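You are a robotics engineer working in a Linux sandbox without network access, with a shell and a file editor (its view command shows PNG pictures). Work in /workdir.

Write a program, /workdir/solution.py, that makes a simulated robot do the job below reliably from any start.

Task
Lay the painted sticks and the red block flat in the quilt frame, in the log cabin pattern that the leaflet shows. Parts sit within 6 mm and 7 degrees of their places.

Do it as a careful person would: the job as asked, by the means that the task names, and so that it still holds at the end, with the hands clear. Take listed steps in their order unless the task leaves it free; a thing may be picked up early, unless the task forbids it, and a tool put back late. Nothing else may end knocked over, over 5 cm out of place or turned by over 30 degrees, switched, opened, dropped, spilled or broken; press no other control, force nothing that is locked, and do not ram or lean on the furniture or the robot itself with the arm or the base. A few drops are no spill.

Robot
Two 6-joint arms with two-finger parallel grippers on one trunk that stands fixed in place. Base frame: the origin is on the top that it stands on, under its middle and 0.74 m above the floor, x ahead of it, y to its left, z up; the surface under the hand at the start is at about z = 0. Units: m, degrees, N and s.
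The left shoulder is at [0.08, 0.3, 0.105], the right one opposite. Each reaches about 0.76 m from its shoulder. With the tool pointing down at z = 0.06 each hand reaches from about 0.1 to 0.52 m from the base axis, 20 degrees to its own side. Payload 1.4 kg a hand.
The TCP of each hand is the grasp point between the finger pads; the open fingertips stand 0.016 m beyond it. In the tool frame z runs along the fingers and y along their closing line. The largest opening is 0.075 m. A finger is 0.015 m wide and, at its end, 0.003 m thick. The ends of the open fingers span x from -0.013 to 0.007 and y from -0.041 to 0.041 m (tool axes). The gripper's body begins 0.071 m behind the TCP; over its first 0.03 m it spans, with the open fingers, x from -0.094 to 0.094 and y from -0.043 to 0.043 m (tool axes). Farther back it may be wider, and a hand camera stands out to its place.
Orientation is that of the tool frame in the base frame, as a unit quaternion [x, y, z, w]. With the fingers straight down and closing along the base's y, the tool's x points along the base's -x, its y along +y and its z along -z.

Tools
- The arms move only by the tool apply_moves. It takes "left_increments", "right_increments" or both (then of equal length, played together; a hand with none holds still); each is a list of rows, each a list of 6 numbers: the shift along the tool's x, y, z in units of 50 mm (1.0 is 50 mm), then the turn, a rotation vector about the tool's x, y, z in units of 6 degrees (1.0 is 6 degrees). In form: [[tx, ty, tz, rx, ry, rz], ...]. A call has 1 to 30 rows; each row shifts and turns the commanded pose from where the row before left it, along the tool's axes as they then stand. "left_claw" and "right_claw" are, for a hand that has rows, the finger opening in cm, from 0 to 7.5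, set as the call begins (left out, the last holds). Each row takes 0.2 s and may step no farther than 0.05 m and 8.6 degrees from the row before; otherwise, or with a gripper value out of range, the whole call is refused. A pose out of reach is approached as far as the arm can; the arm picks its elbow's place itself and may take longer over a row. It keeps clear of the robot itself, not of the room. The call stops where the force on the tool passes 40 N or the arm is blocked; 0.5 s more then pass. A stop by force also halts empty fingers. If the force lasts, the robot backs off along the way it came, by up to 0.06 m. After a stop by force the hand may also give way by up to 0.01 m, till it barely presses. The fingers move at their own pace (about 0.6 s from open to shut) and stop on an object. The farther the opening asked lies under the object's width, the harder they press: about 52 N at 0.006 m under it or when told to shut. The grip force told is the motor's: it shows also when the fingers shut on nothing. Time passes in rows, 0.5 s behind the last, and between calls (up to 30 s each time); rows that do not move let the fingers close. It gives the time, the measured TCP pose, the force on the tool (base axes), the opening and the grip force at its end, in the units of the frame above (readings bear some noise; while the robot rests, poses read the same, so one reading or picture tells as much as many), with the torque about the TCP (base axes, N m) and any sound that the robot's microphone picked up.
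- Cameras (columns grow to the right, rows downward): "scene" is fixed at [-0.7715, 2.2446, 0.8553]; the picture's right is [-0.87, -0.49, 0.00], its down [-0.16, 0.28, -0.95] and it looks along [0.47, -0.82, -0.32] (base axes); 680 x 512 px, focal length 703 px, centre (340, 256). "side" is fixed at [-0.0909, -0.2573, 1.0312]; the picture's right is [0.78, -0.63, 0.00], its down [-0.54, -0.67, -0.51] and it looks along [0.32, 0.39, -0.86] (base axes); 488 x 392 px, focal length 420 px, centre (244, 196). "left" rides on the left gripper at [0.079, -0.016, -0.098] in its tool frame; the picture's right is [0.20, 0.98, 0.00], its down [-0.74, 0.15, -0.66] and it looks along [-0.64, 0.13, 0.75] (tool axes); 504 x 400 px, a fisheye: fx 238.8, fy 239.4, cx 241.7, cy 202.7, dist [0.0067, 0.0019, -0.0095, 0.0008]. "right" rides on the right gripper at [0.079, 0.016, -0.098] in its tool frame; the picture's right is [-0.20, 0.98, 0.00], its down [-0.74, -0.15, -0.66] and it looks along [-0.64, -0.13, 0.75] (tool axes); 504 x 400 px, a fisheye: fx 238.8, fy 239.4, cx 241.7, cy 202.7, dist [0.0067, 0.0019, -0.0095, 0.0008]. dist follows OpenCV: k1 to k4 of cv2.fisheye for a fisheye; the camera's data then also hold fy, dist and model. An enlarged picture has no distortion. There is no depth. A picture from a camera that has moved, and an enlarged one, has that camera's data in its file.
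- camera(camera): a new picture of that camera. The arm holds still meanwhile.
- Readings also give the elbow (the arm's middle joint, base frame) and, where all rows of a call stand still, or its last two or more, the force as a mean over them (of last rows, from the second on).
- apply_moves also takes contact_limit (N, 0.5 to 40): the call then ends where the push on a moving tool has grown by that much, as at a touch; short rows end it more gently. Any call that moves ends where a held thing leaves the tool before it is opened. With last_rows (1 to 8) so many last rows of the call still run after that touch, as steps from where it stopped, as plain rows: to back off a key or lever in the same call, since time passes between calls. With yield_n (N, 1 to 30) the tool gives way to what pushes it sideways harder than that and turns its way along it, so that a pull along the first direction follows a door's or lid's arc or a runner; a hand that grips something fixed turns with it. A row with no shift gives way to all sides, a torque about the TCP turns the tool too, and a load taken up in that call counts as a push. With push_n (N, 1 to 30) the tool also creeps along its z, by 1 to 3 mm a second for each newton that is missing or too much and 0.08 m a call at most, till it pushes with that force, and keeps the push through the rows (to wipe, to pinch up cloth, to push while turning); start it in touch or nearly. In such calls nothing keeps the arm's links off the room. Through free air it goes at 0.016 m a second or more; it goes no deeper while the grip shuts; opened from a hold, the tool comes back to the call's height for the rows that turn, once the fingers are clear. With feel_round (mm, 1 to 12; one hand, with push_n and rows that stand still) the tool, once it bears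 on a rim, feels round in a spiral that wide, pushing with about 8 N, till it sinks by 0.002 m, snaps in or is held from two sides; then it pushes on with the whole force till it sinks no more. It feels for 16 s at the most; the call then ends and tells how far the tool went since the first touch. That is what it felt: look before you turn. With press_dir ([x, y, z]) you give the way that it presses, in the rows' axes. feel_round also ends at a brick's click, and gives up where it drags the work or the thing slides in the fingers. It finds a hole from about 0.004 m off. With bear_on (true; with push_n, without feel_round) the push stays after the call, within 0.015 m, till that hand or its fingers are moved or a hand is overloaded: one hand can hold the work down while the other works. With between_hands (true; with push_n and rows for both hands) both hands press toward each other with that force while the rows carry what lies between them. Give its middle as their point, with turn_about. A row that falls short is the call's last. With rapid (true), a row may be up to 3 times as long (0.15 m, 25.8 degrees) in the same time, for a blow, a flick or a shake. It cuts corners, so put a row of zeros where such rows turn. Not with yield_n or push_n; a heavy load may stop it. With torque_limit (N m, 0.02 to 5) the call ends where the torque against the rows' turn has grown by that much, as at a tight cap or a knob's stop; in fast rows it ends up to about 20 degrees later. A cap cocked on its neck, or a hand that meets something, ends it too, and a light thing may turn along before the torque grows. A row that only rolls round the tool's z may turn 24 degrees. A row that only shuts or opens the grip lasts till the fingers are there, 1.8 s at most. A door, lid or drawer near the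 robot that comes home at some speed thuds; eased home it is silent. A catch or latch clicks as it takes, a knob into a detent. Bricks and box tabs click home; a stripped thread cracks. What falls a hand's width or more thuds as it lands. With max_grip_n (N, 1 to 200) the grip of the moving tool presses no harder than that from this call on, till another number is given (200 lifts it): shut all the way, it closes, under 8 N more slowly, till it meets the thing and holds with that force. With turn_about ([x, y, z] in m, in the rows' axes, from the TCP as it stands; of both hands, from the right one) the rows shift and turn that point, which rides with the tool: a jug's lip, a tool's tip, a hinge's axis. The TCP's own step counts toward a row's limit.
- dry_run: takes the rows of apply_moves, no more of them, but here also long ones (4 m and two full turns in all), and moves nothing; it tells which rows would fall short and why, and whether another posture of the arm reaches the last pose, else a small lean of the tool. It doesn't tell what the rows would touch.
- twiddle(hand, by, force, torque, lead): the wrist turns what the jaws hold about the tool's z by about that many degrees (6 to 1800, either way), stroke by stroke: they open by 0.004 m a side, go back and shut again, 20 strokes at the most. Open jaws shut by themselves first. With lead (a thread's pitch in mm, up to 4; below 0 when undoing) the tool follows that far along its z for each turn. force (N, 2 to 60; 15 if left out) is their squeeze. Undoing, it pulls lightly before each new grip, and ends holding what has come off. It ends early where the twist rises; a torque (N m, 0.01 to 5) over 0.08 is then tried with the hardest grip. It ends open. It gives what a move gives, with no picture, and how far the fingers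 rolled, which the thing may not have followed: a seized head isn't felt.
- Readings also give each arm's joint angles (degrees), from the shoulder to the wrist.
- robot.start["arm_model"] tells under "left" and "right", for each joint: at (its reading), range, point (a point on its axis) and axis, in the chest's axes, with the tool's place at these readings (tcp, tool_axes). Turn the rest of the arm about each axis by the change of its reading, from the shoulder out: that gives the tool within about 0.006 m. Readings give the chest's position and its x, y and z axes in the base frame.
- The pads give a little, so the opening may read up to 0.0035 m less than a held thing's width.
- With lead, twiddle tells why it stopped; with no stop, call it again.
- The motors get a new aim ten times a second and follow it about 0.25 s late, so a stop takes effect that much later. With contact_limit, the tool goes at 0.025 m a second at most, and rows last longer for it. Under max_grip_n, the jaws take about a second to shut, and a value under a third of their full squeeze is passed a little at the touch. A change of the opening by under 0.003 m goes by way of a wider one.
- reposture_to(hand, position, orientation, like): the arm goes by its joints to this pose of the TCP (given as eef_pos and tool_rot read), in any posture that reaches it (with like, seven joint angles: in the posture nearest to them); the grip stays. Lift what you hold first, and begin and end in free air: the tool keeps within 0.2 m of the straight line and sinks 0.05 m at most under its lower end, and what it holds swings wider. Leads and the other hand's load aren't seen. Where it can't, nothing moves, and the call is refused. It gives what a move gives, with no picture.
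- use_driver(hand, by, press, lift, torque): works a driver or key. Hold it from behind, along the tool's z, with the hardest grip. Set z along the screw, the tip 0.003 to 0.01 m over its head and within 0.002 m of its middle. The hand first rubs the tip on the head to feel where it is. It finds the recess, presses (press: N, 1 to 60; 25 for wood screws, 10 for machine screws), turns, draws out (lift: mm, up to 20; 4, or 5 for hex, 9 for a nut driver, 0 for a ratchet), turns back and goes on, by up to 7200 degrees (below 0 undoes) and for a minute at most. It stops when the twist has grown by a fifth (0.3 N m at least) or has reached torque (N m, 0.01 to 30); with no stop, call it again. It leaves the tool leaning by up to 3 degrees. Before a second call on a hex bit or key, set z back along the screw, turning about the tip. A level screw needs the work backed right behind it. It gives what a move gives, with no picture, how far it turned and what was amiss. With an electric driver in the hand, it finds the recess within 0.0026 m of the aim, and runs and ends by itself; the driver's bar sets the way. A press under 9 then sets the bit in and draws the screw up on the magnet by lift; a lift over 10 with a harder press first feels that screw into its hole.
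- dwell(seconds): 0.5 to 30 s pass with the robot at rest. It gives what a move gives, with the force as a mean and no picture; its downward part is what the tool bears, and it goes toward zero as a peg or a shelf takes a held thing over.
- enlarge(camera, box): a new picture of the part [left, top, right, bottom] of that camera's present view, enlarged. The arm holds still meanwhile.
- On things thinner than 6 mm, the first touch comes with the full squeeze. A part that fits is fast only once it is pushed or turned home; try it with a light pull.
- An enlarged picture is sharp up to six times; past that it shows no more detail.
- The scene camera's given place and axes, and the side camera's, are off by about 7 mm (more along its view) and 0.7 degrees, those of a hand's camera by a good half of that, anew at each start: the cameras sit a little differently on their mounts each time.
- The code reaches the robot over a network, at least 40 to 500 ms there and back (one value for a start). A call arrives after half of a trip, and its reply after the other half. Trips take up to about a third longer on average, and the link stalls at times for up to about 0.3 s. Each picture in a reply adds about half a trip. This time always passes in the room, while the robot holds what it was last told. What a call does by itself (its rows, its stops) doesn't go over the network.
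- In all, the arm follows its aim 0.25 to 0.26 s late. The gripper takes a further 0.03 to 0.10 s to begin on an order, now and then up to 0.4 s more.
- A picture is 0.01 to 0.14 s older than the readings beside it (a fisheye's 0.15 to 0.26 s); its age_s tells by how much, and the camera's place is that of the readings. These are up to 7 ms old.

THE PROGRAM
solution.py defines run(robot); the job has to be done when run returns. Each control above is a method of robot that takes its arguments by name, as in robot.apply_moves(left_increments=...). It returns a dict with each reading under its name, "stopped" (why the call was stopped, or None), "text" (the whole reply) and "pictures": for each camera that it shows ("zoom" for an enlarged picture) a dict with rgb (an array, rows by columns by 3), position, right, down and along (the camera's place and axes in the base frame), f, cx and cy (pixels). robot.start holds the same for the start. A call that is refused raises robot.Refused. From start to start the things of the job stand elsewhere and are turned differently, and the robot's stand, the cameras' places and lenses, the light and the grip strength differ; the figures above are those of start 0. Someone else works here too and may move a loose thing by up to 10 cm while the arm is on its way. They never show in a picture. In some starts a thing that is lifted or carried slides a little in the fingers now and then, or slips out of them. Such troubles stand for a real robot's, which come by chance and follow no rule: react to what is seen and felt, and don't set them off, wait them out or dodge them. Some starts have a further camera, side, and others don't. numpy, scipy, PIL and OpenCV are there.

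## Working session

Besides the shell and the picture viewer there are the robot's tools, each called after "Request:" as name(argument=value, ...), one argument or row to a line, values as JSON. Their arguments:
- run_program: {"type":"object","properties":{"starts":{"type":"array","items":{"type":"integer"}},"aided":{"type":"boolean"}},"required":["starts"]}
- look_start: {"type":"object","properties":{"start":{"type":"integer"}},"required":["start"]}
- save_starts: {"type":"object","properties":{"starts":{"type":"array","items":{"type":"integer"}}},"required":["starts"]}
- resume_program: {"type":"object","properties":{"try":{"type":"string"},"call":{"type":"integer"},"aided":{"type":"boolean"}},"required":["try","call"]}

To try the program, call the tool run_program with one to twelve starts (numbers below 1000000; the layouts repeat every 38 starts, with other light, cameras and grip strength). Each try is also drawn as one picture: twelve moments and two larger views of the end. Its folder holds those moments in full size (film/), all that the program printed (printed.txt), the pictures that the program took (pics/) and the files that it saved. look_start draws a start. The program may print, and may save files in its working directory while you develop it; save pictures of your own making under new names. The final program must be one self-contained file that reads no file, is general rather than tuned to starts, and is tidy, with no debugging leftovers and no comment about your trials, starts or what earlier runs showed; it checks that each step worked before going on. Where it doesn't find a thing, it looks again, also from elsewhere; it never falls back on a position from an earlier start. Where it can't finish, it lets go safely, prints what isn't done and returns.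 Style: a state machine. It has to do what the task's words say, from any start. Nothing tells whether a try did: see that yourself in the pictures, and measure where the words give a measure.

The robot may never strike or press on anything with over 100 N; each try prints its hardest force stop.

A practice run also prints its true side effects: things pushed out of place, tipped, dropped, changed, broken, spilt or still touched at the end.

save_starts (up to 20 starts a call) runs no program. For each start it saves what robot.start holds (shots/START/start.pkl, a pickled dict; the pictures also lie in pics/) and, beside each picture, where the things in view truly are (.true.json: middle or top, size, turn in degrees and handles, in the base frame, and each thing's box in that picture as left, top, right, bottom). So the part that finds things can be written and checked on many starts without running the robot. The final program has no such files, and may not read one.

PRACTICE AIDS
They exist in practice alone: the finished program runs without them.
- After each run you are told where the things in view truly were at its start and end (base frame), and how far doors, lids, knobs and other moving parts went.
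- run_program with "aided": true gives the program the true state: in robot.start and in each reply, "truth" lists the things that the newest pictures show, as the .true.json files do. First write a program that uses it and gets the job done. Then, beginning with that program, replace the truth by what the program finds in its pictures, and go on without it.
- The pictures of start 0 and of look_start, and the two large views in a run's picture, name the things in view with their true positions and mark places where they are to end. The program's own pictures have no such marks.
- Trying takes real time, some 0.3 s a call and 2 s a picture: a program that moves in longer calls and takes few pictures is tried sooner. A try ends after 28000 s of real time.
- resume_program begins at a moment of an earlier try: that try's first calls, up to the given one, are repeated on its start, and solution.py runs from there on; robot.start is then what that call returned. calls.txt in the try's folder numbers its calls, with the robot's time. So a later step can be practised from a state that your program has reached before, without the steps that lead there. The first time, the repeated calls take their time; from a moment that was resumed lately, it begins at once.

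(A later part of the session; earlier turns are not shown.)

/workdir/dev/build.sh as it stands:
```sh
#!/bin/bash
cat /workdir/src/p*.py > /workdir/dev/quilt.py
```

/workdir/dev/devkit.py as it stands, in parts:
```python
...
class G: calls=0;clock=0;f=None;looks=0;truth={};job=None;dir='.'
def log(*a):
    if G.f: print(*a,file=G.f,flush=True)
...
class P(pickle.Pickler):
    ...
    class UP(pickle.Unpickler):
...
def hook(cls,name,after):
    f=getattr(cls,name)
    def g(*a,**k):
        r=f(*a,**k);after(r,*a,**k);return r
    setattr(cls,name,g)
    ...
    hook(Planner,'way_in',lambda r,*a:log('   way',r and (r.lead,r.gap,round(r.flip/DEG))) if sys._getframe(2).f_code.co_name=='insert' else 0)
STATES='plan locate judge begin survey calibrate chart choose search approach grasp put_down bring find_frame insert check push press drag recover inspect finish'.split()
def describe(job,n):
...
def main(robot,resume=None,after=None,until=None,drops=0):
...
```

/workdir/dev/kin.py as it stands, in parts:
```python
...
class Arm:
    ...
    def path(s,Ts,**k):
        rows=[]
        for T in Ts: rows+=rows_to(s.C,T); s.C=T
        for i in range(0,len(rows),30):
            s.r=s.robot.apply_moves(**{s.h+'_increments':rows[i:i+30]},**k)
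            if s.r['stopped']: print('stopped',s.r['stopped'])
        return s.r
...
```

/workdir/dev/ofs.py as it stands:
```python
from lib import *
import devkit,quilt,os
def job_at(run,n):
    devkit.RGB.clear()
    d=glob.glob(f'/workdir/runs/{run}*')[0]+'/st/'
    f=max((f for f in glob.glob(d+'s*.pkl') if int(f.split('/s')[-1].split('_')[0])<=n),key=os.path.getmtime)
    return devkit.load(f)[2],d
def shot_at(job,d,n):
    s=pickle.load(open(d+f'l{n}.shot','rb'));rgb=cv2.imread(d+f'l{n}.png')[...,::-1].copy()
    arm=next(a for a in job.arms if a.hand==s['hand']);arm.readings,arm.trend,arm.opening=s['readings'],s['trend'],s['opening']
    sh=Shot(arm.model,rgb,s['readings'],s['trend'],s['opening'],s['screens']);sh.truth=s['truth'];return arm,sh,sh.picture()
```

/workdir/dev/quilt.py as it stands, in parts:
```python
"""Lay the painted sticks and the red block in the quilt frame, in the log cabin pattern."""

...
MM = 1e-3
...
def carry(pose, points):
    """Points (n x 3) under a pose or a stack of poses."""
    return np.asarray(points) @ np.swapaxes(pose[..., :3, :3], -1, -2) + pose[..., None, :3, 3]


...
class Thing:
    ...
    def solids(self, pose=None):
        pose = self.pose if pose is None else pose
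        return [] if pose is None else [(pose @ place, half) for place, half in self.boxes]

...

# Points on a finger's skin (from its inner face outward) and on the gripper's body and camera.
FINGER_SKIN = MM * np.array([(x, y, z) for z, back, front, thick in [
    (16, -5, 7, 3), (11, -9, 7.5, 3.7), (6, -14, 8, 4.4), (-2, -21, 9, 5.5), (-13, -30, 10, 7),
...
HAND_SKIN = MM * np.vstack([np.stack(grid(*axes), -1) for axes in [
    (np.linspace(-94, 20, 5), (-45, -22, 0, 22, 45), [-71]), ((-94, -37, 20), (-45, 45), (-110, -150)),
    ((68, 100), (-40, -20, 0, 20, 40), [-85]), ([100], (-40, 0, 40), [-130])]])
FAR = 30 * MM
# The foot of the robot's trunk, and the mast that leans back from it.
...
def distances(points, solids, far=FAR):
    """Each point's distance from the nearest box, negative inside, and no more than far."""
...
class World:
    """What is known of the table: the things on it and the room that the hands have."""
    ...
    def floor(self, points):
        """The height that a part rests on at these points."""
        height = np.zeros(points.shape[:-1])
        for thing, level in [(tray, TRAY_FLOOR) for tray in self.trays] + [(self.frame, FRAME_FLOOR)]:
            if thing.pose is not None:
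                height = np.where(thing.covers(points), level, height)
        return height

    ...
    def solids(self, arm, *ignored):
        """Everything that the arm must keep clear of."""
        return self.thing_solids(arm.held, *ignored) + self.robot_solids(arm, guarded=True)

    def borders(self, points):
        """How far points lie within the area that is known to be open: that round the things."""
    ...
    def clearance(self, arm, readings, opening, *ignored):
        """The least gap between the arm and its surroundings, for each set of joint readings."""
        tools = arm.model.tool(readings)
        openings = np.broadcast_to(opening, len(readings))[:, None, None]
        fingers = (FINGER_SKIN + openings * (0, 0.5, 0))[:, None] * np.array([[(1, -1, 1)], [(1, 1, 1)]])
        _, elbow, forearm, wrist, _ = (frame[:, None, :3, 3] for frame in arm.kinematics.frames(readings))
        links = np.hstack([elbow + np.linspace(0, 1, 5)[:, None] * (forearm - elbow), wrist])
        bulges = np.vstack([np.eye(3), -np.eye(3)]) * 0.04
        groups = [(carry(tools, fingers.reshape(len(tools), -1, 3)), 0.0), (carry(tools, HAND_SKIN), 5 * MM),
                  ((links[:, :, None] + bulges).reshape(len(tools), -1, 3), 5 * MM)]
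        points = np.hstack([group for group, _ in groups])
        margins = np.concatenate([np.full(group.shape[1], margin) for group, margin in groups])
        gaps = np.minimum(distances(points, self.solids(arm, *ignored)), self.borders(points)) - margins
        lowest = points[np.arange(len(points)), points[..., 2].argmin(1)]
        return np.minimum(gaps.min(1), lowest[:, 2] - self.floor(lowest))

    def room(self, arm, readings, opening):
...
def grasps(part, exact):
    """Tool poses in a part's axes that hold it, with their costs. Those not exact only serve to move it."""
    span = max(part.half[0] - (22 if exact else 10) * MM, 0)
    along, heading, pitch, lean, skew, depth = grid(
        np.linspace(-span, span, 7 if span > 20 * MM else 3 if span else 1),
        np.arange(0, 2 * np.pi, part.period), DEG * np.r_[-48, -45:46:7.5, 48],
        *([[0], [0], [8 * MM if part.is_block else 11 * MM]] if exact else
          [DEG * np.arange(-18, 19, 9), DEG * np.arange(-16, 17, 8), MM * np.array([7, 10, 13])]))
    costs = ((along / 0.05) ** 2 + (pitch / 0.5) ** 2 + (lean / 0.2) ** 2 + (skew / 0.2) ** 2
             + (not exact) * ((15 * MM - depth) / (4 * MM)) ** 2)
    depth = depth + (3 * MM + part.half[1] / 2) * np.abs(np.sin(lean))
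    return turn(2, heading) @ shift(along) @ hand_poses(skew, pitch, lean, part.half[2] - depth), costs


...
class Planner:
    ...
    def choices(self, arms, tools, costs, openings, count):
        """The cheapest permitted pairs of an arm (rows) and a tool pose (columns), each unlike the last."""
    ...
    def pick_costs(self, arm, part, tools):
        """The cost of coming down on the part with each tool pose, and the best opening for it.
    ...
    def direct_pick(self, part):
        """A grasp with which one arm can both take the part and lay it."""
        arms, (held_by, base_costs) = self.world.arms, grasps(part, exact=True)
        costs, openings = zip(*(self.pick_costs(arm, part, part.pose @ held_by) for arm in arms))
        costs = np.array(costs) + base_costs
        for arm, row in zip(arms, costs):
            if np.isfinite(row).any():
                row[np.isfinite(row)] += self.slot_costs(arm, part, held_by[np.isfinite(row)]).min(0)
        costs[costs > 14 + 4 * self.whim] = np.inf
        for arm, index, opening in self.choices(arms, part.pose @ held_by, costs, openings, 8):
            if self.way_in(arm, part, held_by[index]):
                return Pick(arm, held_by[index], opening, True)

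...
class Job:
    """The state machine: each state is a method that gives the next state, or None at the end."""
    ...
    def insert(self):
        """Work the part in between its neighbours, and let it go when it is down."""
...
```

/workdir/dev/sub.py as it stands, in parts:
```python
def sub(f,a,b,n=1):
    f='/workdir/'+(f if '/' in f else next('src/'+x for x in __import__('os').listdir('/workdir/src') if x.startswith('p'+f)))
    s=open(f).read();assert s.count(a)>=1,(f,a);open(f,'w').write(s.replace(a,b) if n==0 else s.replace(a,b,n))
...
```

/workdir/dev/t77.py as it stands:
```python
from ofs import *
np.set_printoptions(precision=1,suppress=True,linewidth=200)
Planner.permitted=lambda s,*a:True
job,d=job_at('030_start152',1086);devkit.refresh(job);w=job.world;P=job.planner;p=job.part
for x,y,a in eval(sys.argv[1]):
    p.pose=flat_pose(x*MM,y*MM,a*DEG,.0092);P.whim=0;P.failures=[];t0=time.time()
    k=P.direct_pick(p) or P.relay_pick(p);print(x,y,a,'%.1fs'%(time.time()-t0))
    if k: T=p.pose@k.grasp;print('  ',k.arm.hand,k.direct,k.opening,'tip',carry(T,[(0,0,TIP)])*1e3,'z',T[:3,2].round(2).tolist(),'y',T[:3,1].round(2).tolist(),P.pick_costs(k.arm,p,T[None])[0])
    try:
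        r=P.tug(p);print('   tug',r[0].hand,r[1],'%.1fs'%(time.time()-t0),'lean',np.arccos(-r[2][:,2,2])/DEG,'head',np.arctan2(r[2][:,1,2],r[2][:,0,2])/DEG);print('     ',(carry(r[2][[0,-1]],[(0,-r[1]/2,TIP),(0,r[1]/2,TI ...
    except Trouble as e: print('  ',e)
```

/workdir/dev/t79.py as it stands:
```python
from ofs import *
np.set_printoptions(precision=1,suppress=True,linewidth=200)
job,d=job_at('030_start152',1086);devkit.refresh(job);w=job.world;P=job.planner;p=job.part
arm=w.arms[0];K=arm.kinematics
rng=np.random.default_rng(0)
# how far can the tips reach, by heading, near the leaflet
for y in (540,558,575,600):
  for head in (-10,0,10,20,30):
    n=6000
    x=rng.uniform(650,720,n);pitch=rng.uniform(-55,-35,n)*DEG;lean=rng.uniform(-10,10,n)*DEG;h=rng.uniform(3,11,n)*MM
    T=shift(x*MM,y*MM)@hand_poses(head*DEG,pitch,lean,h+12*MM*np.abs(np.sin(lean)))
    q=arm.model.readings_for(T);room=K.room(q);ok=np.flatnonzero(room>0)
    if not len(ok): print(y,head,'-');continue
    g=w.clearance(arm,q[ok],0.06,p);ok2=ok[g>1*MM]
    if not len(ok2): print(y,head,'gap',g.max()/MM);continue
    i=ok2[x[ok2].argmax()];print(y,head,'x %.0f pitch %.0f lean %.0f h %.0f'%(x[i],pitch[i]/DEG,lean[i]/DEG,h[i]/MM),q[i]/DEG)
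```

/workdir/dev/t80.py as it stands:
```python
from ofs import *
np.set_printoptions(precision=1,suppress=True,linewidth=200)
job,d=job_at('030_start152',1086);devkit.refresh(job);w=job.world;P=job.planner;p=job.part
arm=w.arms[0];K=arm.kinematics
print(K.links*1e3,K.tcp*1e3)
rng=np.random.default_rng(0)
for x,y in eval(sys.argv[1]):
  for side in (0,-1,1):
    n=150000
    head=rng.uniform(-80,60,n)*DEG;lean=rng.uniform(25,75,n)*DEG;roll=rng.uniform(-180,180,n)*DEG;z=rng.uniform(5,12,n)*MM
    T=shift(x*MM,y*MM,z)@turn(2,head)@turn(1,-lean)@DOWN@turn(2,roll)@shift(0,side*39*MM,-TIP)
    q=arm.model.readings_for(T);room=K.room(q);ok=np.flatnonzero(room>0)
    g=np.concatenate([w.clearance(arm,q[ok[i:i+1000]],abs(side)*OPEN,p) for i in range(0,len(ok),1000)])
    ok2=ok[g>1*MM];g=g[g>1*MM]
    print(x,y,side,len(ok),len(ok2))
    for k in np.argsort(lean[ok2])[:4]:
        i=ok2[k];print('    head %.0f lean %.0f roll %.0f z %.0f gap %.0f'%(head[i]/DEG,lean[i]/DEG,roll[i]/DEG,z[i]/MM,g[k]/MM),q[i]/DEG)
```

```bash
cd /workdir/dev; cat sub.py; cat > e8.py <<'E'
from sub import *
sub('70','''# Points on a finger's skin (from its inner face outward) and on the gripper's body and camera.
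''','''# Points on a finger's skin (from its inner face outward) and on the gripper's body and camera bracket.
''')
sub('70','''    (np.linspace(-94, 20, 5), (-45, -22, 0, 22, 45), [-71]), ((-94, -37, 20), (-45, 45), (-110, -150)),
    ((68, 100), (-40, -20, 0, 20, 40), [-85]), ([100], (-40, 0, 40), [-130])]])
''','''    (np.linspace(-94, 10, 5), (-44, -22, 0, 22, 44), [-71]), ((-94, -42, 10), (-44, 44), (-110, -150)),
    ([45], (-20, 20), [-110])]])
# The ball that holds a hand's camera: its middle from the lens in tool axes, and its radius with a margin.
CAMERA_BALL = MM * np.array([1, 0, -23]), 28 * MM
''')
sub('70','''        gaps = np.minimum(distances(points, self.solids(arm, *ignored)), self.borders(points)) - margins
        lowest = points[np.arange(len(points)), points[..., 2].argmin(1)]
        return np.minimum(gaps.min(1), lowest[:, 2] - self.floor(lowest))
''','''        solids = self.solids(arm, *ignored)
        gaps = np.minimum(distances(points, solids), self.borders(points)) - margins
        lowest = points[np.arange(len(points)), points[..., 2].argmin(1)]
        ball = carry(tools, [arm.model.given_mount[:3, 3] + CAMERA_BALL[0]])[:, 0]
        around = np.min([distances(ball, solids, 2 * FAR), self.borders(ball), ball[:, 2] - self.floor(ball)], 0)
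        return np.min([gaps.min(1), lowest[:, 2] - self.floor(lowest), around - CAMERA_BALL[1]], 0)
''')
sub('80',"DEG * np.r_[-48, -45:46:7.5, 48],","DEG * np.arange(-60, 61, 7.5),")
E
python e8.py && ./build.sh && python t78.py "662,561,47" && python t79.py; python t80.py "[(682,542),(681,581)]"
```

```text
def sub(f,a,b,n=1):
    f='/workdir/'+(f if '/' in f else next('src/'+x for x in __import__('os').listdir('/workdir/src') if x.startswith('p'+f)))
    s=open(f).read();assert s.count(a)>=1,(f,a);open(f,'w').write(s.replace(a,b) if n==0 else s.replace(a,b,n))
def between(f,a,b,new):
    f='/workdir/'+(f if '/' in f else next('src/'+x for x in __import__('os').listdir('/workdir/src') if x.startswith('p'+f)))
    s=open(f).read();i=s.index(a);j=s.index(b,i+1) if b else len(s);open(f,'w').write(s[:i]+new+s[j:])
low [-167.   -82.    12.   -68.2  -82.  -112. ] high [142.  112.  155.2  95.8  82.  112. ] links [0.3 0.3 0.1] tcp [0.  0.  0.2] shoulder (np.float64(0.020000999975001255), np.float64(0.105)) base [0.1 0.3]
leaflet [545.8 288.9   0. ] 0.0
reach 16815 15471
with leaflet 7
  head 90 pitch 39 lean -17 skew 9 depth 8 along 11 room 0.5 gap 0.2 [  34.9   69.5   22.6   58.4   27.7 -111.5]
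  head 90 pitch 28 lean -19 skew 8 depth 7 along 9 room 0.9 gap -0.6 [  32.1   70.8   15.1   66.6   16.6 -111.1]
  head 90 pitch 32 lean -18 skew 10 depth 7 along 8 room -0.7 gap -0.4 [  32.8   68.1   22.1   60.9   19.7 -112.7]
  head 90 pitch 31 lean -21 skew 10 depth 7 along 6 room -0.5 gap -1.8 [  32.    65.5   27.4   56.6   17.5 -112.6]
  head 90 pitch 39 lean -21 skew 3 depth 8 along 7 room -2.2 gap -2.0 [  35.1   76.2    9.8   64.9   29.9 -104.1]
  head 90 pitch 37 lean -16 skew 9 depth 10 along -6 room -2.3 gap -0.9 [  33.    75.6    9.7   66.1   26.  -112.9]
  head 90 pitch 36 lean -14 skew 10 depth 12 along 12 room -0.7 gap -2.3 [  34.5   74.6   11.3   67.5   25.9 -112.5]
  head 90 pitch 36 lean -16 skew 12 depth 8 along 11 room -2.5 gap 0.8 [  34.    68.1   23.9   59.1   24.2 -114.5]
without 706
  head 0 pitch -51 lean 0 skew -8 depth 7 along 3 room 24.1 gap 9.8 [ 19.6  59.3  36.1  36.4 -17.4 -10.4]
  head 0 pitch -52 lean -0 skew 9 depth 7 along -6 room 16.3 gap 9.8 [ 16.2  63.1  28.3  45.3 -32.  -25.4]
  head 0 pitch -47 lean 0 skew -11 depth 7 along 8 room 11.8 gap 9.6 [ 20.8  64.7  23.8  46.  -13.1  -8. ]
  head 0 pitch -50 lean 0 skew -11 depth 8 along 1 room 26.2 gap 9.3 [ 20.1  58.2  38.2  35.4 -14.8  -8.1]
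  head 0 pitch -45 lean -1 skew -13 depth 7 along -1 room 10.4 gap 9.3 [ 21.2  64.7  22.4  49.8 -10.4  -8.2]
  head 0 pitch -47 lean 1 skew -1 depth 8 along -6 room 11.3 gap 9.1 [ 18.2  64.5  23.3  50.  -22.7 -17.4]
  head 0 pitch -48 lean 1 skew -10 depth 8 along 5 room 15.9 gap 8.9 [ 20.3  62.9  27.9  43.4 -14.7  -8.7]
  head 0 pitch -44 lean 0 skew -18 depth 8 along -3 room 8.9 gap 9.0 [21.7 65.2 20.9 51.3 -7.2 -2.6]
540 -10 gap -0.1250955539698062
540 0 gap -11.071890462429872
540 10 gap -19.80217067270937
540 20 gap -25.798151402107976
540 30 gap -30.927153080042427
558 -10 x 660 pitch -49 lean 1 h 10 [28.3 67.1 19.  52.6 24.9 30.5]
558 0 x 692 pitch -55 lean -6 h 9 [27.6 72.6 12.1 46.1 23.7 14.3]
558 10 gap -2.033339572671072
558 20 gap -9.083873128553549
558 30 gap -14.081340035544478
575 -10 x 665 pitch -48 lean 9 h 9 [27.7 67.9 17.3 51.5 19.5 35. ]
575 0 x 698 pitch -53 lean 7 h 7 [25.6 71.5 14.7 42.8 14.1 23.6]
575 10 x 697 pitch -54 lean -5 h 9 [26.6 72.1 13.5 43.1 14.   8.5]
575 20 x 671 pitch -47 lean -8 h 10 [26.6 68.9 15.4 50.   8.6  0.5]
575 30 x 656 pitch -42 lean -9 h 10 [25.9 68.5 13.8 55.7  1.8 -7. ]
600 -10 x 653 pitch -48 lean 10 h 5 [30.4 67.9 18.3 50.9 21.2 37.5]
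600 0 x 665 pitch -49 lean 8 h 9 [28.7 68.9 16.3 48.6 14.4 27.1]
600 10 x 696 pitch -54 lean 8 h 9 [25.9 71.7 14.8 40.3  6.2 17.8]
600 20 x 688 pitch -54 lean -7 h 9 [27.8 70.8 16.2 40.7  8.6  0.9]
600 30 x 663 pitch -46 lean -10 h 6 [27.8 69.2 15.7 49.   3.1 -6.5]
[264.1 252.2  74. ] [ 44.1   0.1 166.3]
682 542 0 34499 56
    head -12 lean 56 roll -33 z 10 gap 1 [29.7 73.  14.2 45.7 31.4 -4.2]
    head -10 lean 58 roll -61 z 12 gap 1 [ 31.3  71.2  21.3  39.1  32.1 -32.8]
    head -13 lean 58 roll -73 z 8 gap 1 [ 32.3  76.3  13.2  43.8  34.9 -41.9]
    head -14 lean 59 roll -63 z 6 gap 1 [ 32.1  76.4  13.2  42.6  36.4 -31.8]
682 542 -1 35873 307
    head -6 lean 50 roll -141 z 9 gap 3 [  32.3   75.7   12.6   50.1   25.8 -111.7]
    head -12 lean 61 roll -77 z 11 gap 2 [ 30.8  71.3  19.1  37.3  34.2 -50.9]
    head -11 lean 62 roll -89 z 11 gap 1 [ 31.8  72.6  18.4  36.4  35.1 -62.9]
    head -14 lean 63 roll -89 z 7 gap 2 [ 32.2  75.8  13.4  38.4  37.6 -61.3]
682 542 1 34535 23
    head 14 lean 48 roll 2 z 12 gap 3 [25.7 70.1 14.  49.8  6.9 12.7]
    head 14 lean 48 roll 7 z 8 gap 3 [25.2 68.5 17.9 46.7  6.3 16.6]
    head 11 lean 49 roll 6 z 7 gap 2 [25.8 70.3 14.5 48.5  8.9 18.3]
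    head 13 lean 49 roll 7 z 9 gap 4 [25.5 69.2 16.3 47.6  7.6 17.5]
681 581 0 29036 115
    head 2 lean 41 roll -135 z 7 gap 1 [  32.1   72.1   18.    53.7   17.1 -109.5]
    head 1 lean 42 roll -138 z 12 gap 5 [  32.3   72.2   17.1   54.6   18.  -110.8]
    head 11 lean 49 roll 9 z 10 gap 1 [25.5 70.4 15.  47.2  8.9 20.6]
    head 12 lean 50 roll 7 z 11 gap 2 [25.4 68.9 18.  45.   8.  18.2]
681 581 -1 30510 362
    head 12 lean 46 roll -126 z 8 gap 5 [  32.    73.5   13.2   49.9   11.9 -109.8]
    head 12 lean 47 roll -123 z 5 gap 2 [  32.1   72.6   16.1   46.8   12.6 -106.6]
    head 12 lean 48 roll -123 z 6 gap 2 [  32.2   72.2   16.7   46.1   12.9 -106.1]
    head 9 lean 48 roll -130 z 6 gap 3 [  33.    72.8   16.8   46.    15.8 -111.1]
681 581 1 28497 493
    head 28 lean 48 roll 1 z 12 gap 6 [26.7 70.4 14.1 48.  -3.4  1.7]
    head 28 lean 48 roll -3 z 12 gap 2 [27.  68.7 18.  45.8 -3.2 -1.6]
    head 30 lean 49 roll 2 z 12 gap 5 [26.4 69.9 15.  47.5 -4.6  2. ]
    head 26 lean 49 roll 1 z 7 gap 1 [27.2 68.9 18.7 43.9 -0.9  4.6]
```

```bash
cd /workdir/dev; python t77.py "[(662,561,47),(656,556,48),(672,571,29),(686,562,39),(683,578,21),(683,656,49),(636,601,47)]"
```

```text
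662 561 47 2.2s
   left False 0.04360000000000001 tip [[655.  567.2  11.9]] z [0.64, -0.16, -0.75] y [-0.56, -0.77, -0.31] [12.6]
   tug left 0.075 20.2s lean [49.2 46.3 43.3 40.3 37.4 34.4] head [14.1 15.4 16.8 18.2 19.7 21.1]
       [685.3 547.   10.9 668.9 620.2  13.2] [570.2 608.   10.9 542.2 677.5  10.1]
656 556 48 2.1s
   left False 0.04360000000000001 tip [[650.5 560.5  11.9]] z [0.64, -0.16, -0.75] y [-0.56, -0.77, -0.31] [12.8]
   tug left 0.0 22.1s lean [53.  50.4 50.4 47.8 45.3 42.9] head [-8.7 -7.9 -5.8 -5.  -4.3 -3.7]
       [676.7 537.4  11.9 676.7 537.4  11.9] [580.1 624.4  11.9 580.1 624.4  11.9]
672 571 29 2.5s
   left False 0.057600000000000005 tip [[681.1 574.7  14.4]] z [0.79, 0.09, -0.6] y [-0.23, 0.96, -0.16] [3.]
   tug left 0.075 23.5s lean [52.1 46.1 43.1 40.1 34.1 31.2] head [17.3 18.3 19.5 20.8 21.6 22.9]
       [693.  552.5   9.6 676.  625.2  16.5] [567.9 588.3   9.5 542.6 658.9  12. ]
686 562 39 0.4s
   no hand can get at it
683 578 21 2.6s
   left False 0.057600000000000005 tip [[683.  577.6  14.4]] z [0.79, 0.09, -0.6] y [-0.23, 0.96, -0.16] [1.6]
   tug left 0.075 29.4s lean [55.2 49.2 46.2 43.3 40.3 37.3] head [15.3 16.4 17.7 19.1 20.4 21.9]
       [701.2 556.7  11.3 691.9 629.7  26.1] [582.3 609.6  11.2 565.  682.1  19.5]
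683 656 49 0.4s
   tug left 0.0 20.2s lean [58.3 52.4 46.4 37.6 34.7 28.9] head [21.2 21.  20.5 19.1 18.6 16.8]
       [708.  671.1  10.  708.  671.1  10. ] [585.1 628.8  10.  585.1 628.8  10. ]
636 601 47 2.1s
   left False 0.057600000000000005 tip [[630.7 595.3   9.2]] z [0.61, 0.36, -0.71] y [-0.52, 0.86, 0.0] [1.1]
   tug left 0.0 22.5s lean [40.6 34.8 31.9 29.  26.1 23.3] head [15.5 14.  13.1 12.  10.6  8.7]
       [661.5 615.2   9.7 661.5 615.2   9.7] [585.  591.8   9.7 585.  591.8   9.7]
```

```bash
cd /workdir/dev; cat > e9.py <<'E'
from sub import *
sub('80','''        costs, openings = zip(*(self.pick_costs(arm, part, part.pose @ held_by) for arm in arms))
        for arm, index, opening in self.choices(arms, part.pose @ held_by, costs + base_costs, openings, 30):
''','''        costs, openings = zip(*(self.pick_costs(arm, part, part.pose @ held_by) for arm in arms))
        costs = np.array(costs) + base_costs
        costs[costs > 18 + 6 * self.whim] = np.inf
        for arm, index, opening in self.choices(arms, part.pose @ held_by, costs, openings, 30):
''')
E
python e9.py && ./build.sh; cat > ../solution.py <<'E'
import sys
sys.path.insert(0,'/workdir/dev')
import devkit
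from devkit import *
ORDER=['red block','short yellow stick','short beige stick']
World.loose=lambda s:sorted([p for p in s.parts if p not in s.laid],key=lambda p:ORDER.index(p.name) if p.name in ORDER else 9)
def relay(self):
    return self.put_down
def done(r,job):
    print(job.part.name,'fetched after',job.rounds,'rounds');ORDER.remove(job.part.name)
Job.bring=relay
hook(Job,'put_down',done)
def tr(r,job):
    t=G.truth.get(job.part.name);log('   truth',t and (t['centre'],t['yaw'],t['tilt']))
hook(Job,'drag',tr)
def until(job,n):
    if n=='choose' and job.rounds>9 and job.part.name in ORDER: print(job.part.name,'GIVEN UP');ORDER.remove(job.part.name)
    return not ORDER
def run(robot):
    devkit.main(robot,until=until)
E
cp ../solution.py sol_far.py
```

```text
(no output)
```

Request:
run_program(
  starts=[114,152,76,38],
  aided=true,
)

```text
start 114: the program ran to its end; ended at 819 s after 409 calls; force stops 0; side effects: none; picture: runs/035_start114/film.png
truly, at the start (base frame, m): quilt frame middle [0.278, 0.299, 0.01], turned 15.0 degrees; red block middle [0.662, 0.561, 0.009], turned -133.0 degrees; short yellow stick middle [0.645, 0.752, 0.009], turned 139.0 degrees; long yellow stick middle [0.462, 0.353, 0.009], turned 122.0 degrees; short teal stick middle [0.152, -0.077, 0.009], turned 176.0 degrees; long teal stick middle [0.494, 0.282, 0.009], turned 160.0 degrees; short pink stick middle [0.281, 0.514, 0.014], turned 106.0 degrees; long pink stick middle [0.114, 0.531, 0.009], turned 40.0 degrees; short purple stick middle [0.239, -0.082, 0.014], turned 33.0 degrees; long purple stick middle [0.367, -0.149, 0.009], turned -176.0 degrees; short beige stick middle [0.507, 0.845, 0.009], turned -14.0 degrees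; long beige stick middle [0.441, 0.529, 0.014], turned -33.0 degrees; short blue stick middle [0.122, 0.043, 0.009], turned -106.0 degrees; long blue stick middle [0.41, -0.07, 0.014], turned 0.0 degrees; short white stick middle [0.29, 0.685, 0.014], turned 0.0 degrees; long white stick middle [0.277, 0.619, 0.014], turned 175.0 degrees
truly, at the end (base frame, m): quilt frame middle [0.278, 0.299, 0.01], turned 15.0 degrees; red block middle [0.663, 0.545, 0.009], turned -138.0 degrees; short yellow stick middle [0.3, 0.311, 0.02], turned 104.0 degrees; long yellow stick middle [0.462, 0.353, 0.009], turned 122.0 degrees; short teal stick middle [0.152, -0.077, 0.009], turned 176.0 degrees; long teal stick middle [0.494, 0.282, 0.009], turned 160.0 degrees; short pink stick middle [0.281, 0.514, 0.014], turned 106.0 degrees; long pink stick middle [0.114, 0.531, 0.009], turned 40.0 degrees; short purple stick middle [0.239, -0.082, 0.014], turned 33.0 degrees; long purple stick middle [0.367, -0.149, 0.009], turned -176.0 degrees; short beige stick middle [0.377, 0.512, 0.014], turned -29.0 degrees; long beige stick middle [0.441, 0.529, 0.014], turned -33.0 degrees; short blue stick middle [0.122, 0.043, 0.009], turned -106.0 degrees; long blue stick middle [0.41, -0.07, 0.014], turned 0.0 degrees; short white stick middle [0.29, 0.685, 0.014], turned 0.0 degrees; long white stick middle [0.277, 0.619, 0.014], turned 175.0 degrees
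red block: the fingers shut to 0 mm, which is not its width
red block: row 1 steps farther than a row can; nothing moved
red block: the fingers shut to 0 mm, which is not its width
red block: no hand can get at it
red block GIVEN UP
short yellow stick fetched after 5 rounds
short beige stick fetched after 2 rounds

start 152: the program ran to its end; ended at 722 s after 381 calls; force stops 0; side effects: none; picture: runs/035_start152/film.png
truly, at the start (base frame, m): quilt frame middle [0.278, 0.299, 0.01], turned 15.0 degrees; red block middle [0.662, 0.561, 0.009], turned -133.0 degrees; short yellow stick middle [0.645, 0.752, 0.009], turned 139.0 degrees; long yellow stick middle [0.462, 0.353, 0.009], turned 122.0 degrees; short teal stick middle [0.152, -0.077, 0.009], turned 176.0 degrees; long teal stick middle [0.494, 0.282, 0.009], turned 160.0 degrees; short pink stick middle [0.281, 0.514, 0.014], turned 106.0 degrees; long pink stick middle [0.114, 0.531, 0.009], turned 40.0 degrees; short purple stick middle [0.239, -0.082, 0.014], turned 33.0 degrees; long purple stick middle [0.367, -0.149, 0.009], turned -176.0 degrees; short beige stick middle [0.507, 0.845, 0.009], turned -14.0 degrees; long beige stick middle [0.441, 0.529, 0.014], turned -33.0 degrees; short blue stick middle [0.122, 0.043, 0.009], turned -106.0 degrees; long blue stick middle [0.41, -0.07, 0.014], turned 0.0 degrees; short white stick middle [0.29, 0.685, 0.014], turned 0.0 degrees; long white stick middle [0.277, 0.619, 0.014], turned 175.0 degrees
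truly, at the end (base frame, m): quilt frame middle [0.278, 0.299, 0.01], turned 15.0 degrees; red block middle [0.299, 0.293, 0.02], turned 119.0 degrees; short yellow stick middle [0.28, 0.354, 0.02], turned 60.0 degrees; long yellow stick middle [0.462, 0.353, 0.009], turned 122.0 degrees; short teal stick middle [0.152, -0.077, 0.009], turned 176.0 degrees; long teal stick middle [0.494, 0.282, 0.009], turned 160.0 degrees; short pink stick middle [0.281, 0.514, 0.014], turned 106.0 degrees; long pink stick middle [0.114, 0.531, 0.009], turned 40.0 degrees; short purple stick middle [0.239, -0.082, 0.014], turned 33.0 degrees; long purple stick middle [0.367, -0.149, 0.009], turned -176.0 degrees; short beige stick middle [0.42, 0.191, 0.009], turned 15.0 degrees; long beige stick middle [0.441, 0.529, 0.014], turned -33.0 degrees; short blue stick middle [0.122, 0.043, 0.009], turned -106.0 degrees; long blue stick middle [0.41, -0.07, 0.014], turned 0.0 degrees; short white stick middle [0.29, 0.685, 0.014], turned 0.0 degrees; long white stick middle [0.277, 0.619, 0.014], turned 175.0 degrees
red block fetched after 3 rounds
short yellow stick: the fingers shut to 0 mm, which is not its width
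short yellow stick fetched after 9 rounds
short beige stick fetched after 2 rounds

start 76: the program ran to its end; ended at 884 s after 465 calls; force stops 0; side effects: none; picture: runs/035_start76/film.png
truly, at the start (base frame, m): quilt frame middle [0.278, 0.299, 0.01], turned 15.0 degrees; red block middle [0.662, 0.561, 0.009], turned -133.0 degrees; short yellow stick middle [0.645, 0.752, 0.009], turned 139.0 degrees; long yellow stick middle [0.462, 0.353, 0.009], turned 122.0 degrees; short teal stick middle [0.152, -0.077, 0.009], turned 176.0 degrees; long teal stick middle [0.494, 0.282, 0.009], turned 160.0 degrees; short pink stick middle [0.281, 0.514, 0.014], turned 106.0 degrees; long pink stick middle [0.114, 0.531, 0.009], turned 40.0 degrees; short purple stick middle [0.239, -0.082, 0.014], turned 33.0 degrees; long purple stick middle [0.367, -0.149, 0.009], turned -176.0 degrees; short beige stick middle [0.507, 0.845, 0.009], turned -14.0 degrees; long beige stick middle [0.441, 0.529, 0.014], turned -33.0 degrees; short blue stick middle [0.122, 0.043, 0.009], turned -106.0 degrees; long blue stick middle [0.41, -0.07, 0.014], turned 0.0 degrees; short white stick middle [0.29, 0.685, 0.014], turned 0.0 degrees; long white stick middle [0.277, 0.619, 0.014], turned 175.0 degrees
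truly, at the end (base frame, m): quilt frame middle [0.278, 0.299, 0.01], turned 15.0 degrees; red block middle [0.308, 0.301, 0.02], turned -134.0 degrees; short yellow stick middle [0.261, 0.25, 0.02], turned 105.0 degrees; long yellow stick middle [0.462, 0.353, 0.009], turned 122.0 degrees; short teal stick middle [0.152, -0.077, 0.009], turned 176.0 degrees; long teal stick middle [0.494, 0.282, 0.009], turned 160.0 degrees; short pink stick middle [0.281, 0.514, 0.014], turned 106.0 degrees; long pink stick middle [0.114, 0.531, 0.009], turned 40.0 degrees; short purple stick middle [0.239, -0.082, 0.014], turned 33.0 degrees; long purple stick middle [0.367, -0.149, 0.009], turned -176.0 degrees; short beige stick middle [0.419, 0.761, 0.009], turned 1.0 degrees; long beige stick middle [0.441, 0.529, 0.014], turned -33.0 degrees; short blue stick middle [0.122, 0.043, 0.009], turned -106.0 degrees; long blue stick middle [0.41, -0.07, 0.014], turned 0.0 degrees; short white stick middle [0.29, 0.685, 0.014], turned 0.0 degrees; long white stick middle [0.277, 0.619, 0.014], turned 175.0 degrees
red block: the fingers shut to 0 mm, which is not its width
red block fetched after 7 rounds
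short yellow stick fetched after 5 rounds
short beige stick GIVEN UP

start 38: the program ran to its end; ended at 905 s after 477 calls; force stops 0; side effects: none; picture: runs/035_start38/film.png
truly, at the start (base frame, m): quilt frame middle [0.278, 0.299, 0.01], turned 15.0 degrees; red block middle [0.662, 0.561, 0.009], turned -133.0 degrees; short yellow stick middle [0.645, 0.752, 0.009], turned 139.0 degrees; long yellow stick middle [0.462, 0.353, 0.009], turned 122.0 degrees; short teal stick middle [0.152, -0.077, 0.009], turned 176.0 degrees; long teal stick middle [0.494, 0.282, 0.009], turned 160.0 degrees; short pink stick middle [0.281, 0.514, 0.014], turned 106.0 degrees; long pink stick middle [0.114, 0.531, 0.009], turned 40.0 degrees; short purple stick middle [0.239, -0.082, 0.014], turned 33.0 degrees; long purple stick middle [0.367, -0.149, 0.009], turned -176.0 degrees; short beige stick middle [0.507, 0.845, 0.009], turned -14.0 degrees; long beige stick middle [0.441, 0.529, 0.014], turned -33.0 degrees; short blue stick middle [0.122, 0.043, 0.009], turned -106.0 degrees; long blue stick middle [0.41, -0.07, 0.014], turned 0.0 degrees; short white stick middle [0.29, 0.685, 0.014], turned 0.0 degrees; long white stick middle [0.277, 0.619, 0.014], turned 175.0 degrees
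truly, at the end (base frame, m): quilt frame middle [0.278, 0.299, 0.01], turned 15.0 degrees; red block middle [0.297, 0.294, 0.02], turned 120.0 degrees; short yellow stick middle [0.419, 0.332, 0.009], turned 105.0 degrees; long yellow stick middle [0.462, 0.353, 0.009], turned 122.0 degrees; short teal stick middle [0.152, -0.077, 0.009], turned 176.0 degrees; long teal stick middle [0.494, 0.282, 0.009], turned 160.0 degrees; short pink stick middle [0.281, 0.514, 0.014], turned 106.0 degrees; long pink stick middle [0.114, 0.531, 0.009], turned 40.0 degrees; short purple stick middle [0.239, -0.082, 0.014], turned 33.0 degrees; long purple stick middle [0.367, -0.149, 0.009], turned -176.0 degrees; short beige stick middle [0.38, 0.51, 0.014], turned -30.0 degrees; long beige stick middle [0.441, 0.529, 0.014], turned -33.0 degrees; short blue stick middle [0.122, 0.043, 0.009], turned -106.0 degrees; long blue stick middle [0.41, -0.07, 0.014], turned 0.0 degrees; short white stick middle [0.29, 0.685, 0.014], turned 0.0 degrees; long white stick middle [0.277, 0.619, 0.014], turned 175.0 degrees
red block fetched after 3 rounds
short yellow stick: the fingers came down on something
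short yellow stick fetched after 9 rounds
short beige stick fetched after 9 rounds
```

```bash
cd /workdir; for s in 114 152; do echo == $s; grep -nE "APPROACH|DRAG|LOCATE|SEARCH|PUT_DOWN|truth|tug|TROUBLE|hunt" runs/035_start$s/log.txt | sed -E 's/ cpu=[0-9]+//; s/ stick//; s/ +/ /g' | cut -d: -f2- | cut -c1-170; done
```

```text
== 114
 hunt 0.49 (array([510.3, 841.7, 10.5]), 'yaw 171 tilt 8') (array([507., 845., 9.]), -14.0, 0)
 hunt 0.43 (array([640.4, 736.8, 10.2]), 'yaw 36 tilt 9') (array([645., 752., 9.]), 139.0, 0)
 hunt 0.23 (array([653.2, 558.7, 10.7]), 'yaw 70 tilt 11') (array([662., 561., 9.]), -133.0, 0)
119 t=216 SEARCH red block 
155 t=311 APPROACH red block at [660.2 556.8 10.5] yaw 48 left RELAY grasp [-5.2 16.6 14.8] z [0.31, -0.58, -0.75] open 48
 TROUBLE the fingers shut to 0 mm, which is not its width
171 t=338 DRAG red block at [661.6 558.1 9.5] yaw 47
 tug left 0.075 move [678.9 581.1 13.6 558.2 640.5 11.4] lean [49.3 46.3 43.3 40.4 37.4 34.5]
 TROUBLE row 1 steps farther than a row can; nothing moved
180 t=368 APPROACH red block at [661.6 558.1 9.5] yaw 47 left RELAY grasp [-5.3 16.1 14.8] z [0.31, -0.58, -0.75] open 44
188 t=382 DRAG red block at [681.3 561.5 9.4] yaw 38
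 tug left 0.075 move [709.8 607.7 27.3 583. 592.1 19.9] lean [58.4 52.5 49.6 43.7 37.9 35. ]
 truth ([0.662, 0.559, 0.009], -140.0, 0)
206 t=425 APPROACH red block at [658.8 554.7 10.2] yaw 40 left RELAY grasp [-5.6 17.4 14.8] z [0.38, -0.54, -0.75] open 48
214 t=437 APPROACH red block at [661.2 555.4 9.4] yaw 39 left RELAY grasp [-6. 15.4 14.8] z [0.38, -0.53, -0.75] open 44
 TROUBLE the fingers shut to 0 mm, which is not its width
230 t=460 LOCATE red block 
 hunt 0.67 (array([679.4, 556.7, 10.3]), 'yaw 26 tilt 9') (array([684., 562., 9.]), -142.0, 0)
247 t=485 DRAG red block at [679.4 556.7 8.9] yaw 26
 TROUBLE no hand can get at it
248 t=503 DRAG red block at [679.4 556.7 8.9] yaw 26
 tug left 0.075 move [692.2 610.1 19.5 670.7 590.9 18.9] lean [55. 55. 52. 52. 49. 49.]
 truth ([0.663, 0.545, 0.009], -138.0, 0)
264 t=536 APPROACH red block at [658. 541.3 9.4] yaw 42 left RELAY grasp [-5.2 16.9 14.8] z [0.33, -0.57, -0.75] open 44
268 t=546 DRAG short yellow at [644.2 740.8 10. ] yaw 146
 tug left 0.0 move [654.7 756.4 10.3 581.7 648.8 10.3] lean [59.4 53.8 45.4 40. 34.7 32.1]
 truth ([0.64, 0.745, 0.009], 140.0, 0)
286 t=584 DRAG short yellow at [643. 741.2 9.5] yaw 139
 tug left 0.0 move [655.2 755.5 12.4 570.6 656.8 12.4] lean [59.1 53.4 44.9 39.3 36.6 31.2]
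 truth ([0.634, 0.738, 0.009], 140.0, 0)
303 t=620 DRAG short yellow at [634.6 735.1 9.4] yaw 140
 tug left 0.0 move [646.6 749.6 9.6 563.7 649.5 9.6] lean [57.2 51.7 46.3 41. 35.9 31.1]
 truth ([0.574, 0.669, 0.009], 132.0, 0)
320 t=656 DRAG short yellow at [575.3 666.1 9. ] yaw 131
 tug left 0.0 move [587.9 680.3 9.1 557.4 634.5 9.1] lean [35.2 32.3 29.5 29.5 26.7 23.9]
 truth ([0.55, 0.63, 0.009], 143.0, 0)
341 t=709 APPROACH short yellow at [551.5 626.5 8. ] yaw 143 left RELAY grasp [ 5.5 2.5 15. ] z [-0.36, -0.19, -0.91] open 35
355 t=728 PUT_DOWN short yellow 
362 t=739 DRAG short beige at [508.1 843. 8.7] yaw 166
 tug left 0.0 move [517.5 860.1 9.1 427.3 766.5 9.1] lean [49.9 44.1 38.4 32.7 27.2 21.9]
 truth ([0.491, 0.82, 0.009], -14.0, 0)
386 t=787 APPROACH short beige at [493. 817.4 7.7] yaw 166 left RELAY grasp [52.9 5.2 16.2] z [-0.57, -0.33, -0.75] open 30
400 t=807 PUT_DOWN short beige 
== 152
 hunt 0.51 (array([510.4, 842.1, 10.5]), 'yaw 170 tilt 10') (array([507., 845., 9.]), -14.0, 0)
 hunt 0.39 (array([643.3, 743.1, 8.6]), 'yaw 75 tilt 4') (array([645., 752., 9.]), 139.0, 0)
119 t=204 DRAG red block at [656.2 555.2 11.3] yaw 50
 tug left 0.0 move [677.3 537.1 15.2 578.4 621.5 15.2] lean [56.1 53.6 51.1 48.6 46.1 43.7]
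 truth ([0.661, 0.562, 0.009], -133.0, 0)
140 t=265 DRAG red block at [661.2 558.8 9.5] yaw 47
 tug left 0.075 move [677.9 581.7 14. 556.9 641. 12. ] lean [49.4 46.4 43.4 40.5 37.5 34.6]
 truth ([0.623, 0.607, 0.009], -174.0, 0)
157 t=302 APPROACH red block at [622.2 601.9 10.9] yaw 7 left direct grasp [-11.3 0. 16.4] z [0.71, 0.0, -0.71] open 58
171 t=320 PUT_DOWN red block 
178 t=333 DRAG short yellow at [646. 747.7 8.8] yaw 138
 tug left 0.0 move [658.6 761.6 12.1 571.4 665.2 12.1] lean [61.2 52.3 46.4 40.5 34.7 28.8]
 truth ([0.639, 0.747, 0.009], 139.0, 0)
197 t=371 DRAG short yellow at [641.4 745. 9.3] yaw 140
 tug left 0.0 move [653.5 759.4 11.6 569.9 659.8 11.6] lean [59.4 53.7 45.3 39.8 37.1 31.9]
 truth ([0.632, 0.738, 0.009], 140.0, 0)
214 t=406 DRAG short yellow at [633.1 736.9 9.3] yaw 140
 tug left 0.0 move [645.3 751.3 10.3 561.4 651.9 10.3] lean [55.5 49.6 43.8 37.9 32.2 26.5]
 truth ([0.623, 0.729, 0.009], 141.0, 0)
231 t=444 DRAG short yellow at [624.2 727.9 9.3] yaw 141
 tug left 0.0 move [636. 742.5 10.2 554.3 641.4 10.2] lean [52. 46. 40. 34. 28. 22.]
 truth ([0.604, 0.702, 0.009], 147.0, 0)
248 t=480 DRAG short yellow at [606. 699.9 8.4] yaw 146
 tug left 0.0 move [616.3 715.5 9.3 558.4 628. 9.3] lean [40.7 37.8 32. 29.2 26.3 20.8]
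 truth ([0.591, 0.681, 0.009], 145.0, 0)
269 t=523 APPROACH short yellow at [592.8 677.7 9.3] yaw 145 left RELAY grasp [18.1 5.8 15.4] z [-0.62, -0.4, -0.67] open 30
 TROUBLE the fingers shut to 0 mm, which is not its width
288 t=551 APPROACH short yellow at [590.3 678.3 9.6] yaw 145 left RELAY grasp [18. 6.4 15.4] z [-0.62, -0.4, -0.67] open 35
292 t=555 DRAG short yellow at [601.9 669.3 8.8] yaw 95
 tug left 0.0 move [620.1 676. 9.1 554.7 630. 9.1] lean [40.1 37.1 34.1 31.1 25.2 22.2]
 truth ([0.541, 0.644, 0.009], 91.0, 0)
314 t=610 APPROACH short yellow at [543.2 641. 9.6] yaw 90 left RELAY grasp [-17.2 2.3 12.1] z [0.59, -0.16, -0.79] open 35
329 t=630 PUT_DOWN short yellow 
336 t=641 DRAG short beige at [507.7 845.6 8.3] yaw 166
 tug left 0.0 move [517. 862.7 8.6 427.3 768.7 8.6] lean [52.3 46.3 40.4 34.5 28.6 22.8]
 truth ([0.465, 0.761, 0.009], 9.0, 0)
357 t=681 APPROACH short beige at [467.6 758.4 8.4] yaw -171 left direct grasp [30.9 -0. 14.1] z [-0.61, 0.0, -0.79] open 35
373 t=707 PUT_DOWN short beige 
```

```bash
cd /workdir; grep -n -B14 -A6 "steps farther" runs/035_start114/log.txt | cut -c1-200; sed -n '170,182p' runs/035_start114/calls.txt | cut -c1-200;  for s in 76 38; do echo == $s; grep -nE "APPROACH|DRAG|LOCATE|SEARCH|PUT_DOWN|truth|tug|TROUBLE" runs/035_start$s/log.txt | sed -E 's/ cpu=[0-9]+//; s/ stick//; s/ +/ /g' | cut -d: -f2- | cut -c1-150 | grep -A40 "DRAG short beige" | head -30; done
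```

```text
69-   go 164 settle miss [-1.4  2.7 -0.8] F [-3.0, -2.0, -0.4]
70-   go 165 settle miss [-1.1  2.3 -1.3] F [3.1, 3.5, 0.1]
71-   go 166 settle miss [-0.7  3.4  5.9] F [5.0, 3.1, 0.1]
72-   go 167 settle miss [-1.1  2.8  1.4] F [6.4, 5.0, 1.0]
73-   go 168 settle miss [-1.   2.8  1.2] F [3.4, 3.3, 1.0]
74-   fingers 169 0.0 -> 0.0
75-   TROUBLE the fingers shut to 0 mm, which is not its width
76-169 t=335 cpu=169 RECOVER red block 
77-   anchor 171 recover
78-171 t=338 cpu=169 CHOOSE red block 
79-171 t=338 cpu=169 PLAN red block 
80-171 t=338 cpu=169 DRAG red block at [661.6 558.1   9.5] yaw 47
81-   fingers 172 75.0 -> 75.0
82-   tug left 0.075 move [678.9 581.1  13.6 558.2 640.5  11.4] lean [49.3 46.3 43.3 40.4 37.4 34.5]
83:   TROUBLE row 1 steps farther than a row can; nothing moved
84-176 t=365 cpu=187 RECOVER red block 
85-   anchor 177 recover
86-177 t=367 cpu=187 CHOOSE red block 
87-177 t=367 cpu=187 PLAN red block 
88-   fingers 178 43.6 -> 43.8
89-180 t=368 cpu=189 APPROACH red block at [661.6 558.1   9.5] yaw 47 left RELAY grasp [-5.3 16.1 14.8] z [0.31, -0.58, -0.75] open 44
170 337.3 s apply_moves
171 338.2 s reposture_to
172 357.3 s apply_moves
173 357.5 s dry_run
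174 357.7 s dry_run
175 358.6 s dry_run
176 365.4 s apply_moves
177 366.6 s reposture_to
178 368.5 s apply_moves
179 368.7 s dry_run
180 369.8 s dry_run
181 371.2 s apply_moves
182 371.4 s dry_run
== 76
316 t=567 DRAG short beige at [510.4 844.7 8.9] yaw 166
 tug left 0.0 move [519.9 861.7 10.7 429.3 768.5 10.7] lean [49.5 43.7 37.8 32. 26.3 20.7]
 truth ([0.497, 0.832, 0.009], -12.0, 0)
336 t=609 SEARCH short beige 
339 t=612 DRAG short beige at [502.2 829.9 7.9] yaw 167
 tug left 0.0 move [564.5 816. 8.7 454.7 746.4 8.7] lean [50.7 45.1 39.6 34.2 29. 24.2]
 truth ([0.491, 0.832, 0.009], -15.0, 0)
359 t=656 DRAG short beige at [494.4 829.2 8.2] yaw 164
 tug left 0.0 move [555.8 811.9 8.5 442.4 748.4 8.5] lean [49.1 43.1 37.2 31.2 25.3 22.3]
 truth ([0.487, 0.832, 0.009], -17.0, 0)
377 t=700 DRAG short beige at [491.1 829.1 9.3] yaw 162
 tug left 0.0 move [551.9 809.7 9.5 436.3 750. 9.5] lean [49. 43. 37. 31. 28. 22.]
 truth ([0.486, 0.833, 0.009], -17.0, 0)
394 t=738 DRAG short beige at [489.6 829.6 9. ] yaw 162
 tug left 0.0 move [550.4 810.2 9.3 434.8 750.6 9.3] lean [47. 41.3 35.6 30. 24.5 21.9]
 truth ([0.48, 0.833, 0.009], -20.0, 0)
415 t=786 SEARCH short beige 
421 t=792 DRAG short beige at [482.5 833.9 6.9] yaw 159
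 tug left 0.0 move [542.1 811. 8.4 423.3 758.2 8.4] lean [44.7 39.1 33.6 30.9 25.7 20.8]
 truth ([0.473, 0.834, 0.009], -23.0, 0)
441 t=837 SEARCH short beige 
447 t=846 DRAG short beige at [476.6 836.8 7.1] yaw 157
 tug left 0.0 move [488.7 852. 9.2 384.3 774.5 9.2] lean [44. 38.2 32.5 26.9 24.2 19. ]
 truth ([0.419, 0.761, 0.009], 1.0, 0)
== 38
336 t=632 DRAG short beige at [508.6 846.3 9.1] yaw 166
 tug left 0.0 move [518. 863.4 10.5 428.1 769.4 10.5] lean [52.7 46.9 41.1 35.4 29.7 24.2]
 truth ([0.497, 0.832, 0.009], -13.0, 0)
354 t=674 DRAG short beige at [500.1 828.3 8.9] yaw 166
 tug left 0.0 move [562.1 813.3 9.2 437.4 776.6 9.2] lean [51.2 45.6 40.2 37.6 32.4 29.9]
 truth ([0.478, 0.836, 0.009], -17.0, 0)
376 t=722 SEARCH short beige 
382 t=728 DRAG short beige at [481.8 837.2 7.8] yaw 163
 tug left 0.0 move [542.7 818.3 8.7 427.7 757.8 8.7] lean [47. 41.3 35.6 30. 24.5 21.9]
 truth ([0.471, 0.836, 0.009], -20.0, 0)
399 t=768 DRAG short beige at [473.8 833.9 9. ] yaw 159
 tug left 0.0 move [533.4 811.1 9.6 414.6 758.1 9.6] lean [44.8 39.2 33.7 31. 25.9 23.4]
 truth ([0.46, 0.839, 0.009], -24.0, 0)
419 t=812 SEARCH short beige 
425 t=819 DRAG short beige at [465.1 836.3 6.8] yaw 156
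 tug left 0.0 move [477.4 851.3 9.2 371.9 775.4 9.2] lean [40.5 34.7 28.8 26. 20.3 14.8]
 truth ([0.445, 0.823, 0.009], -20.0, 0)
445 t=861 SEARCH short beige 
455 t=875 APPROACH short beige at [450.6 822.5 8.3] yaw 159 left RELAY grasp [50.3 6.3 16.6] z [-0.41, -0.4, -0.82] open 35
469 t=894 PUT_DOWN short beige 
```

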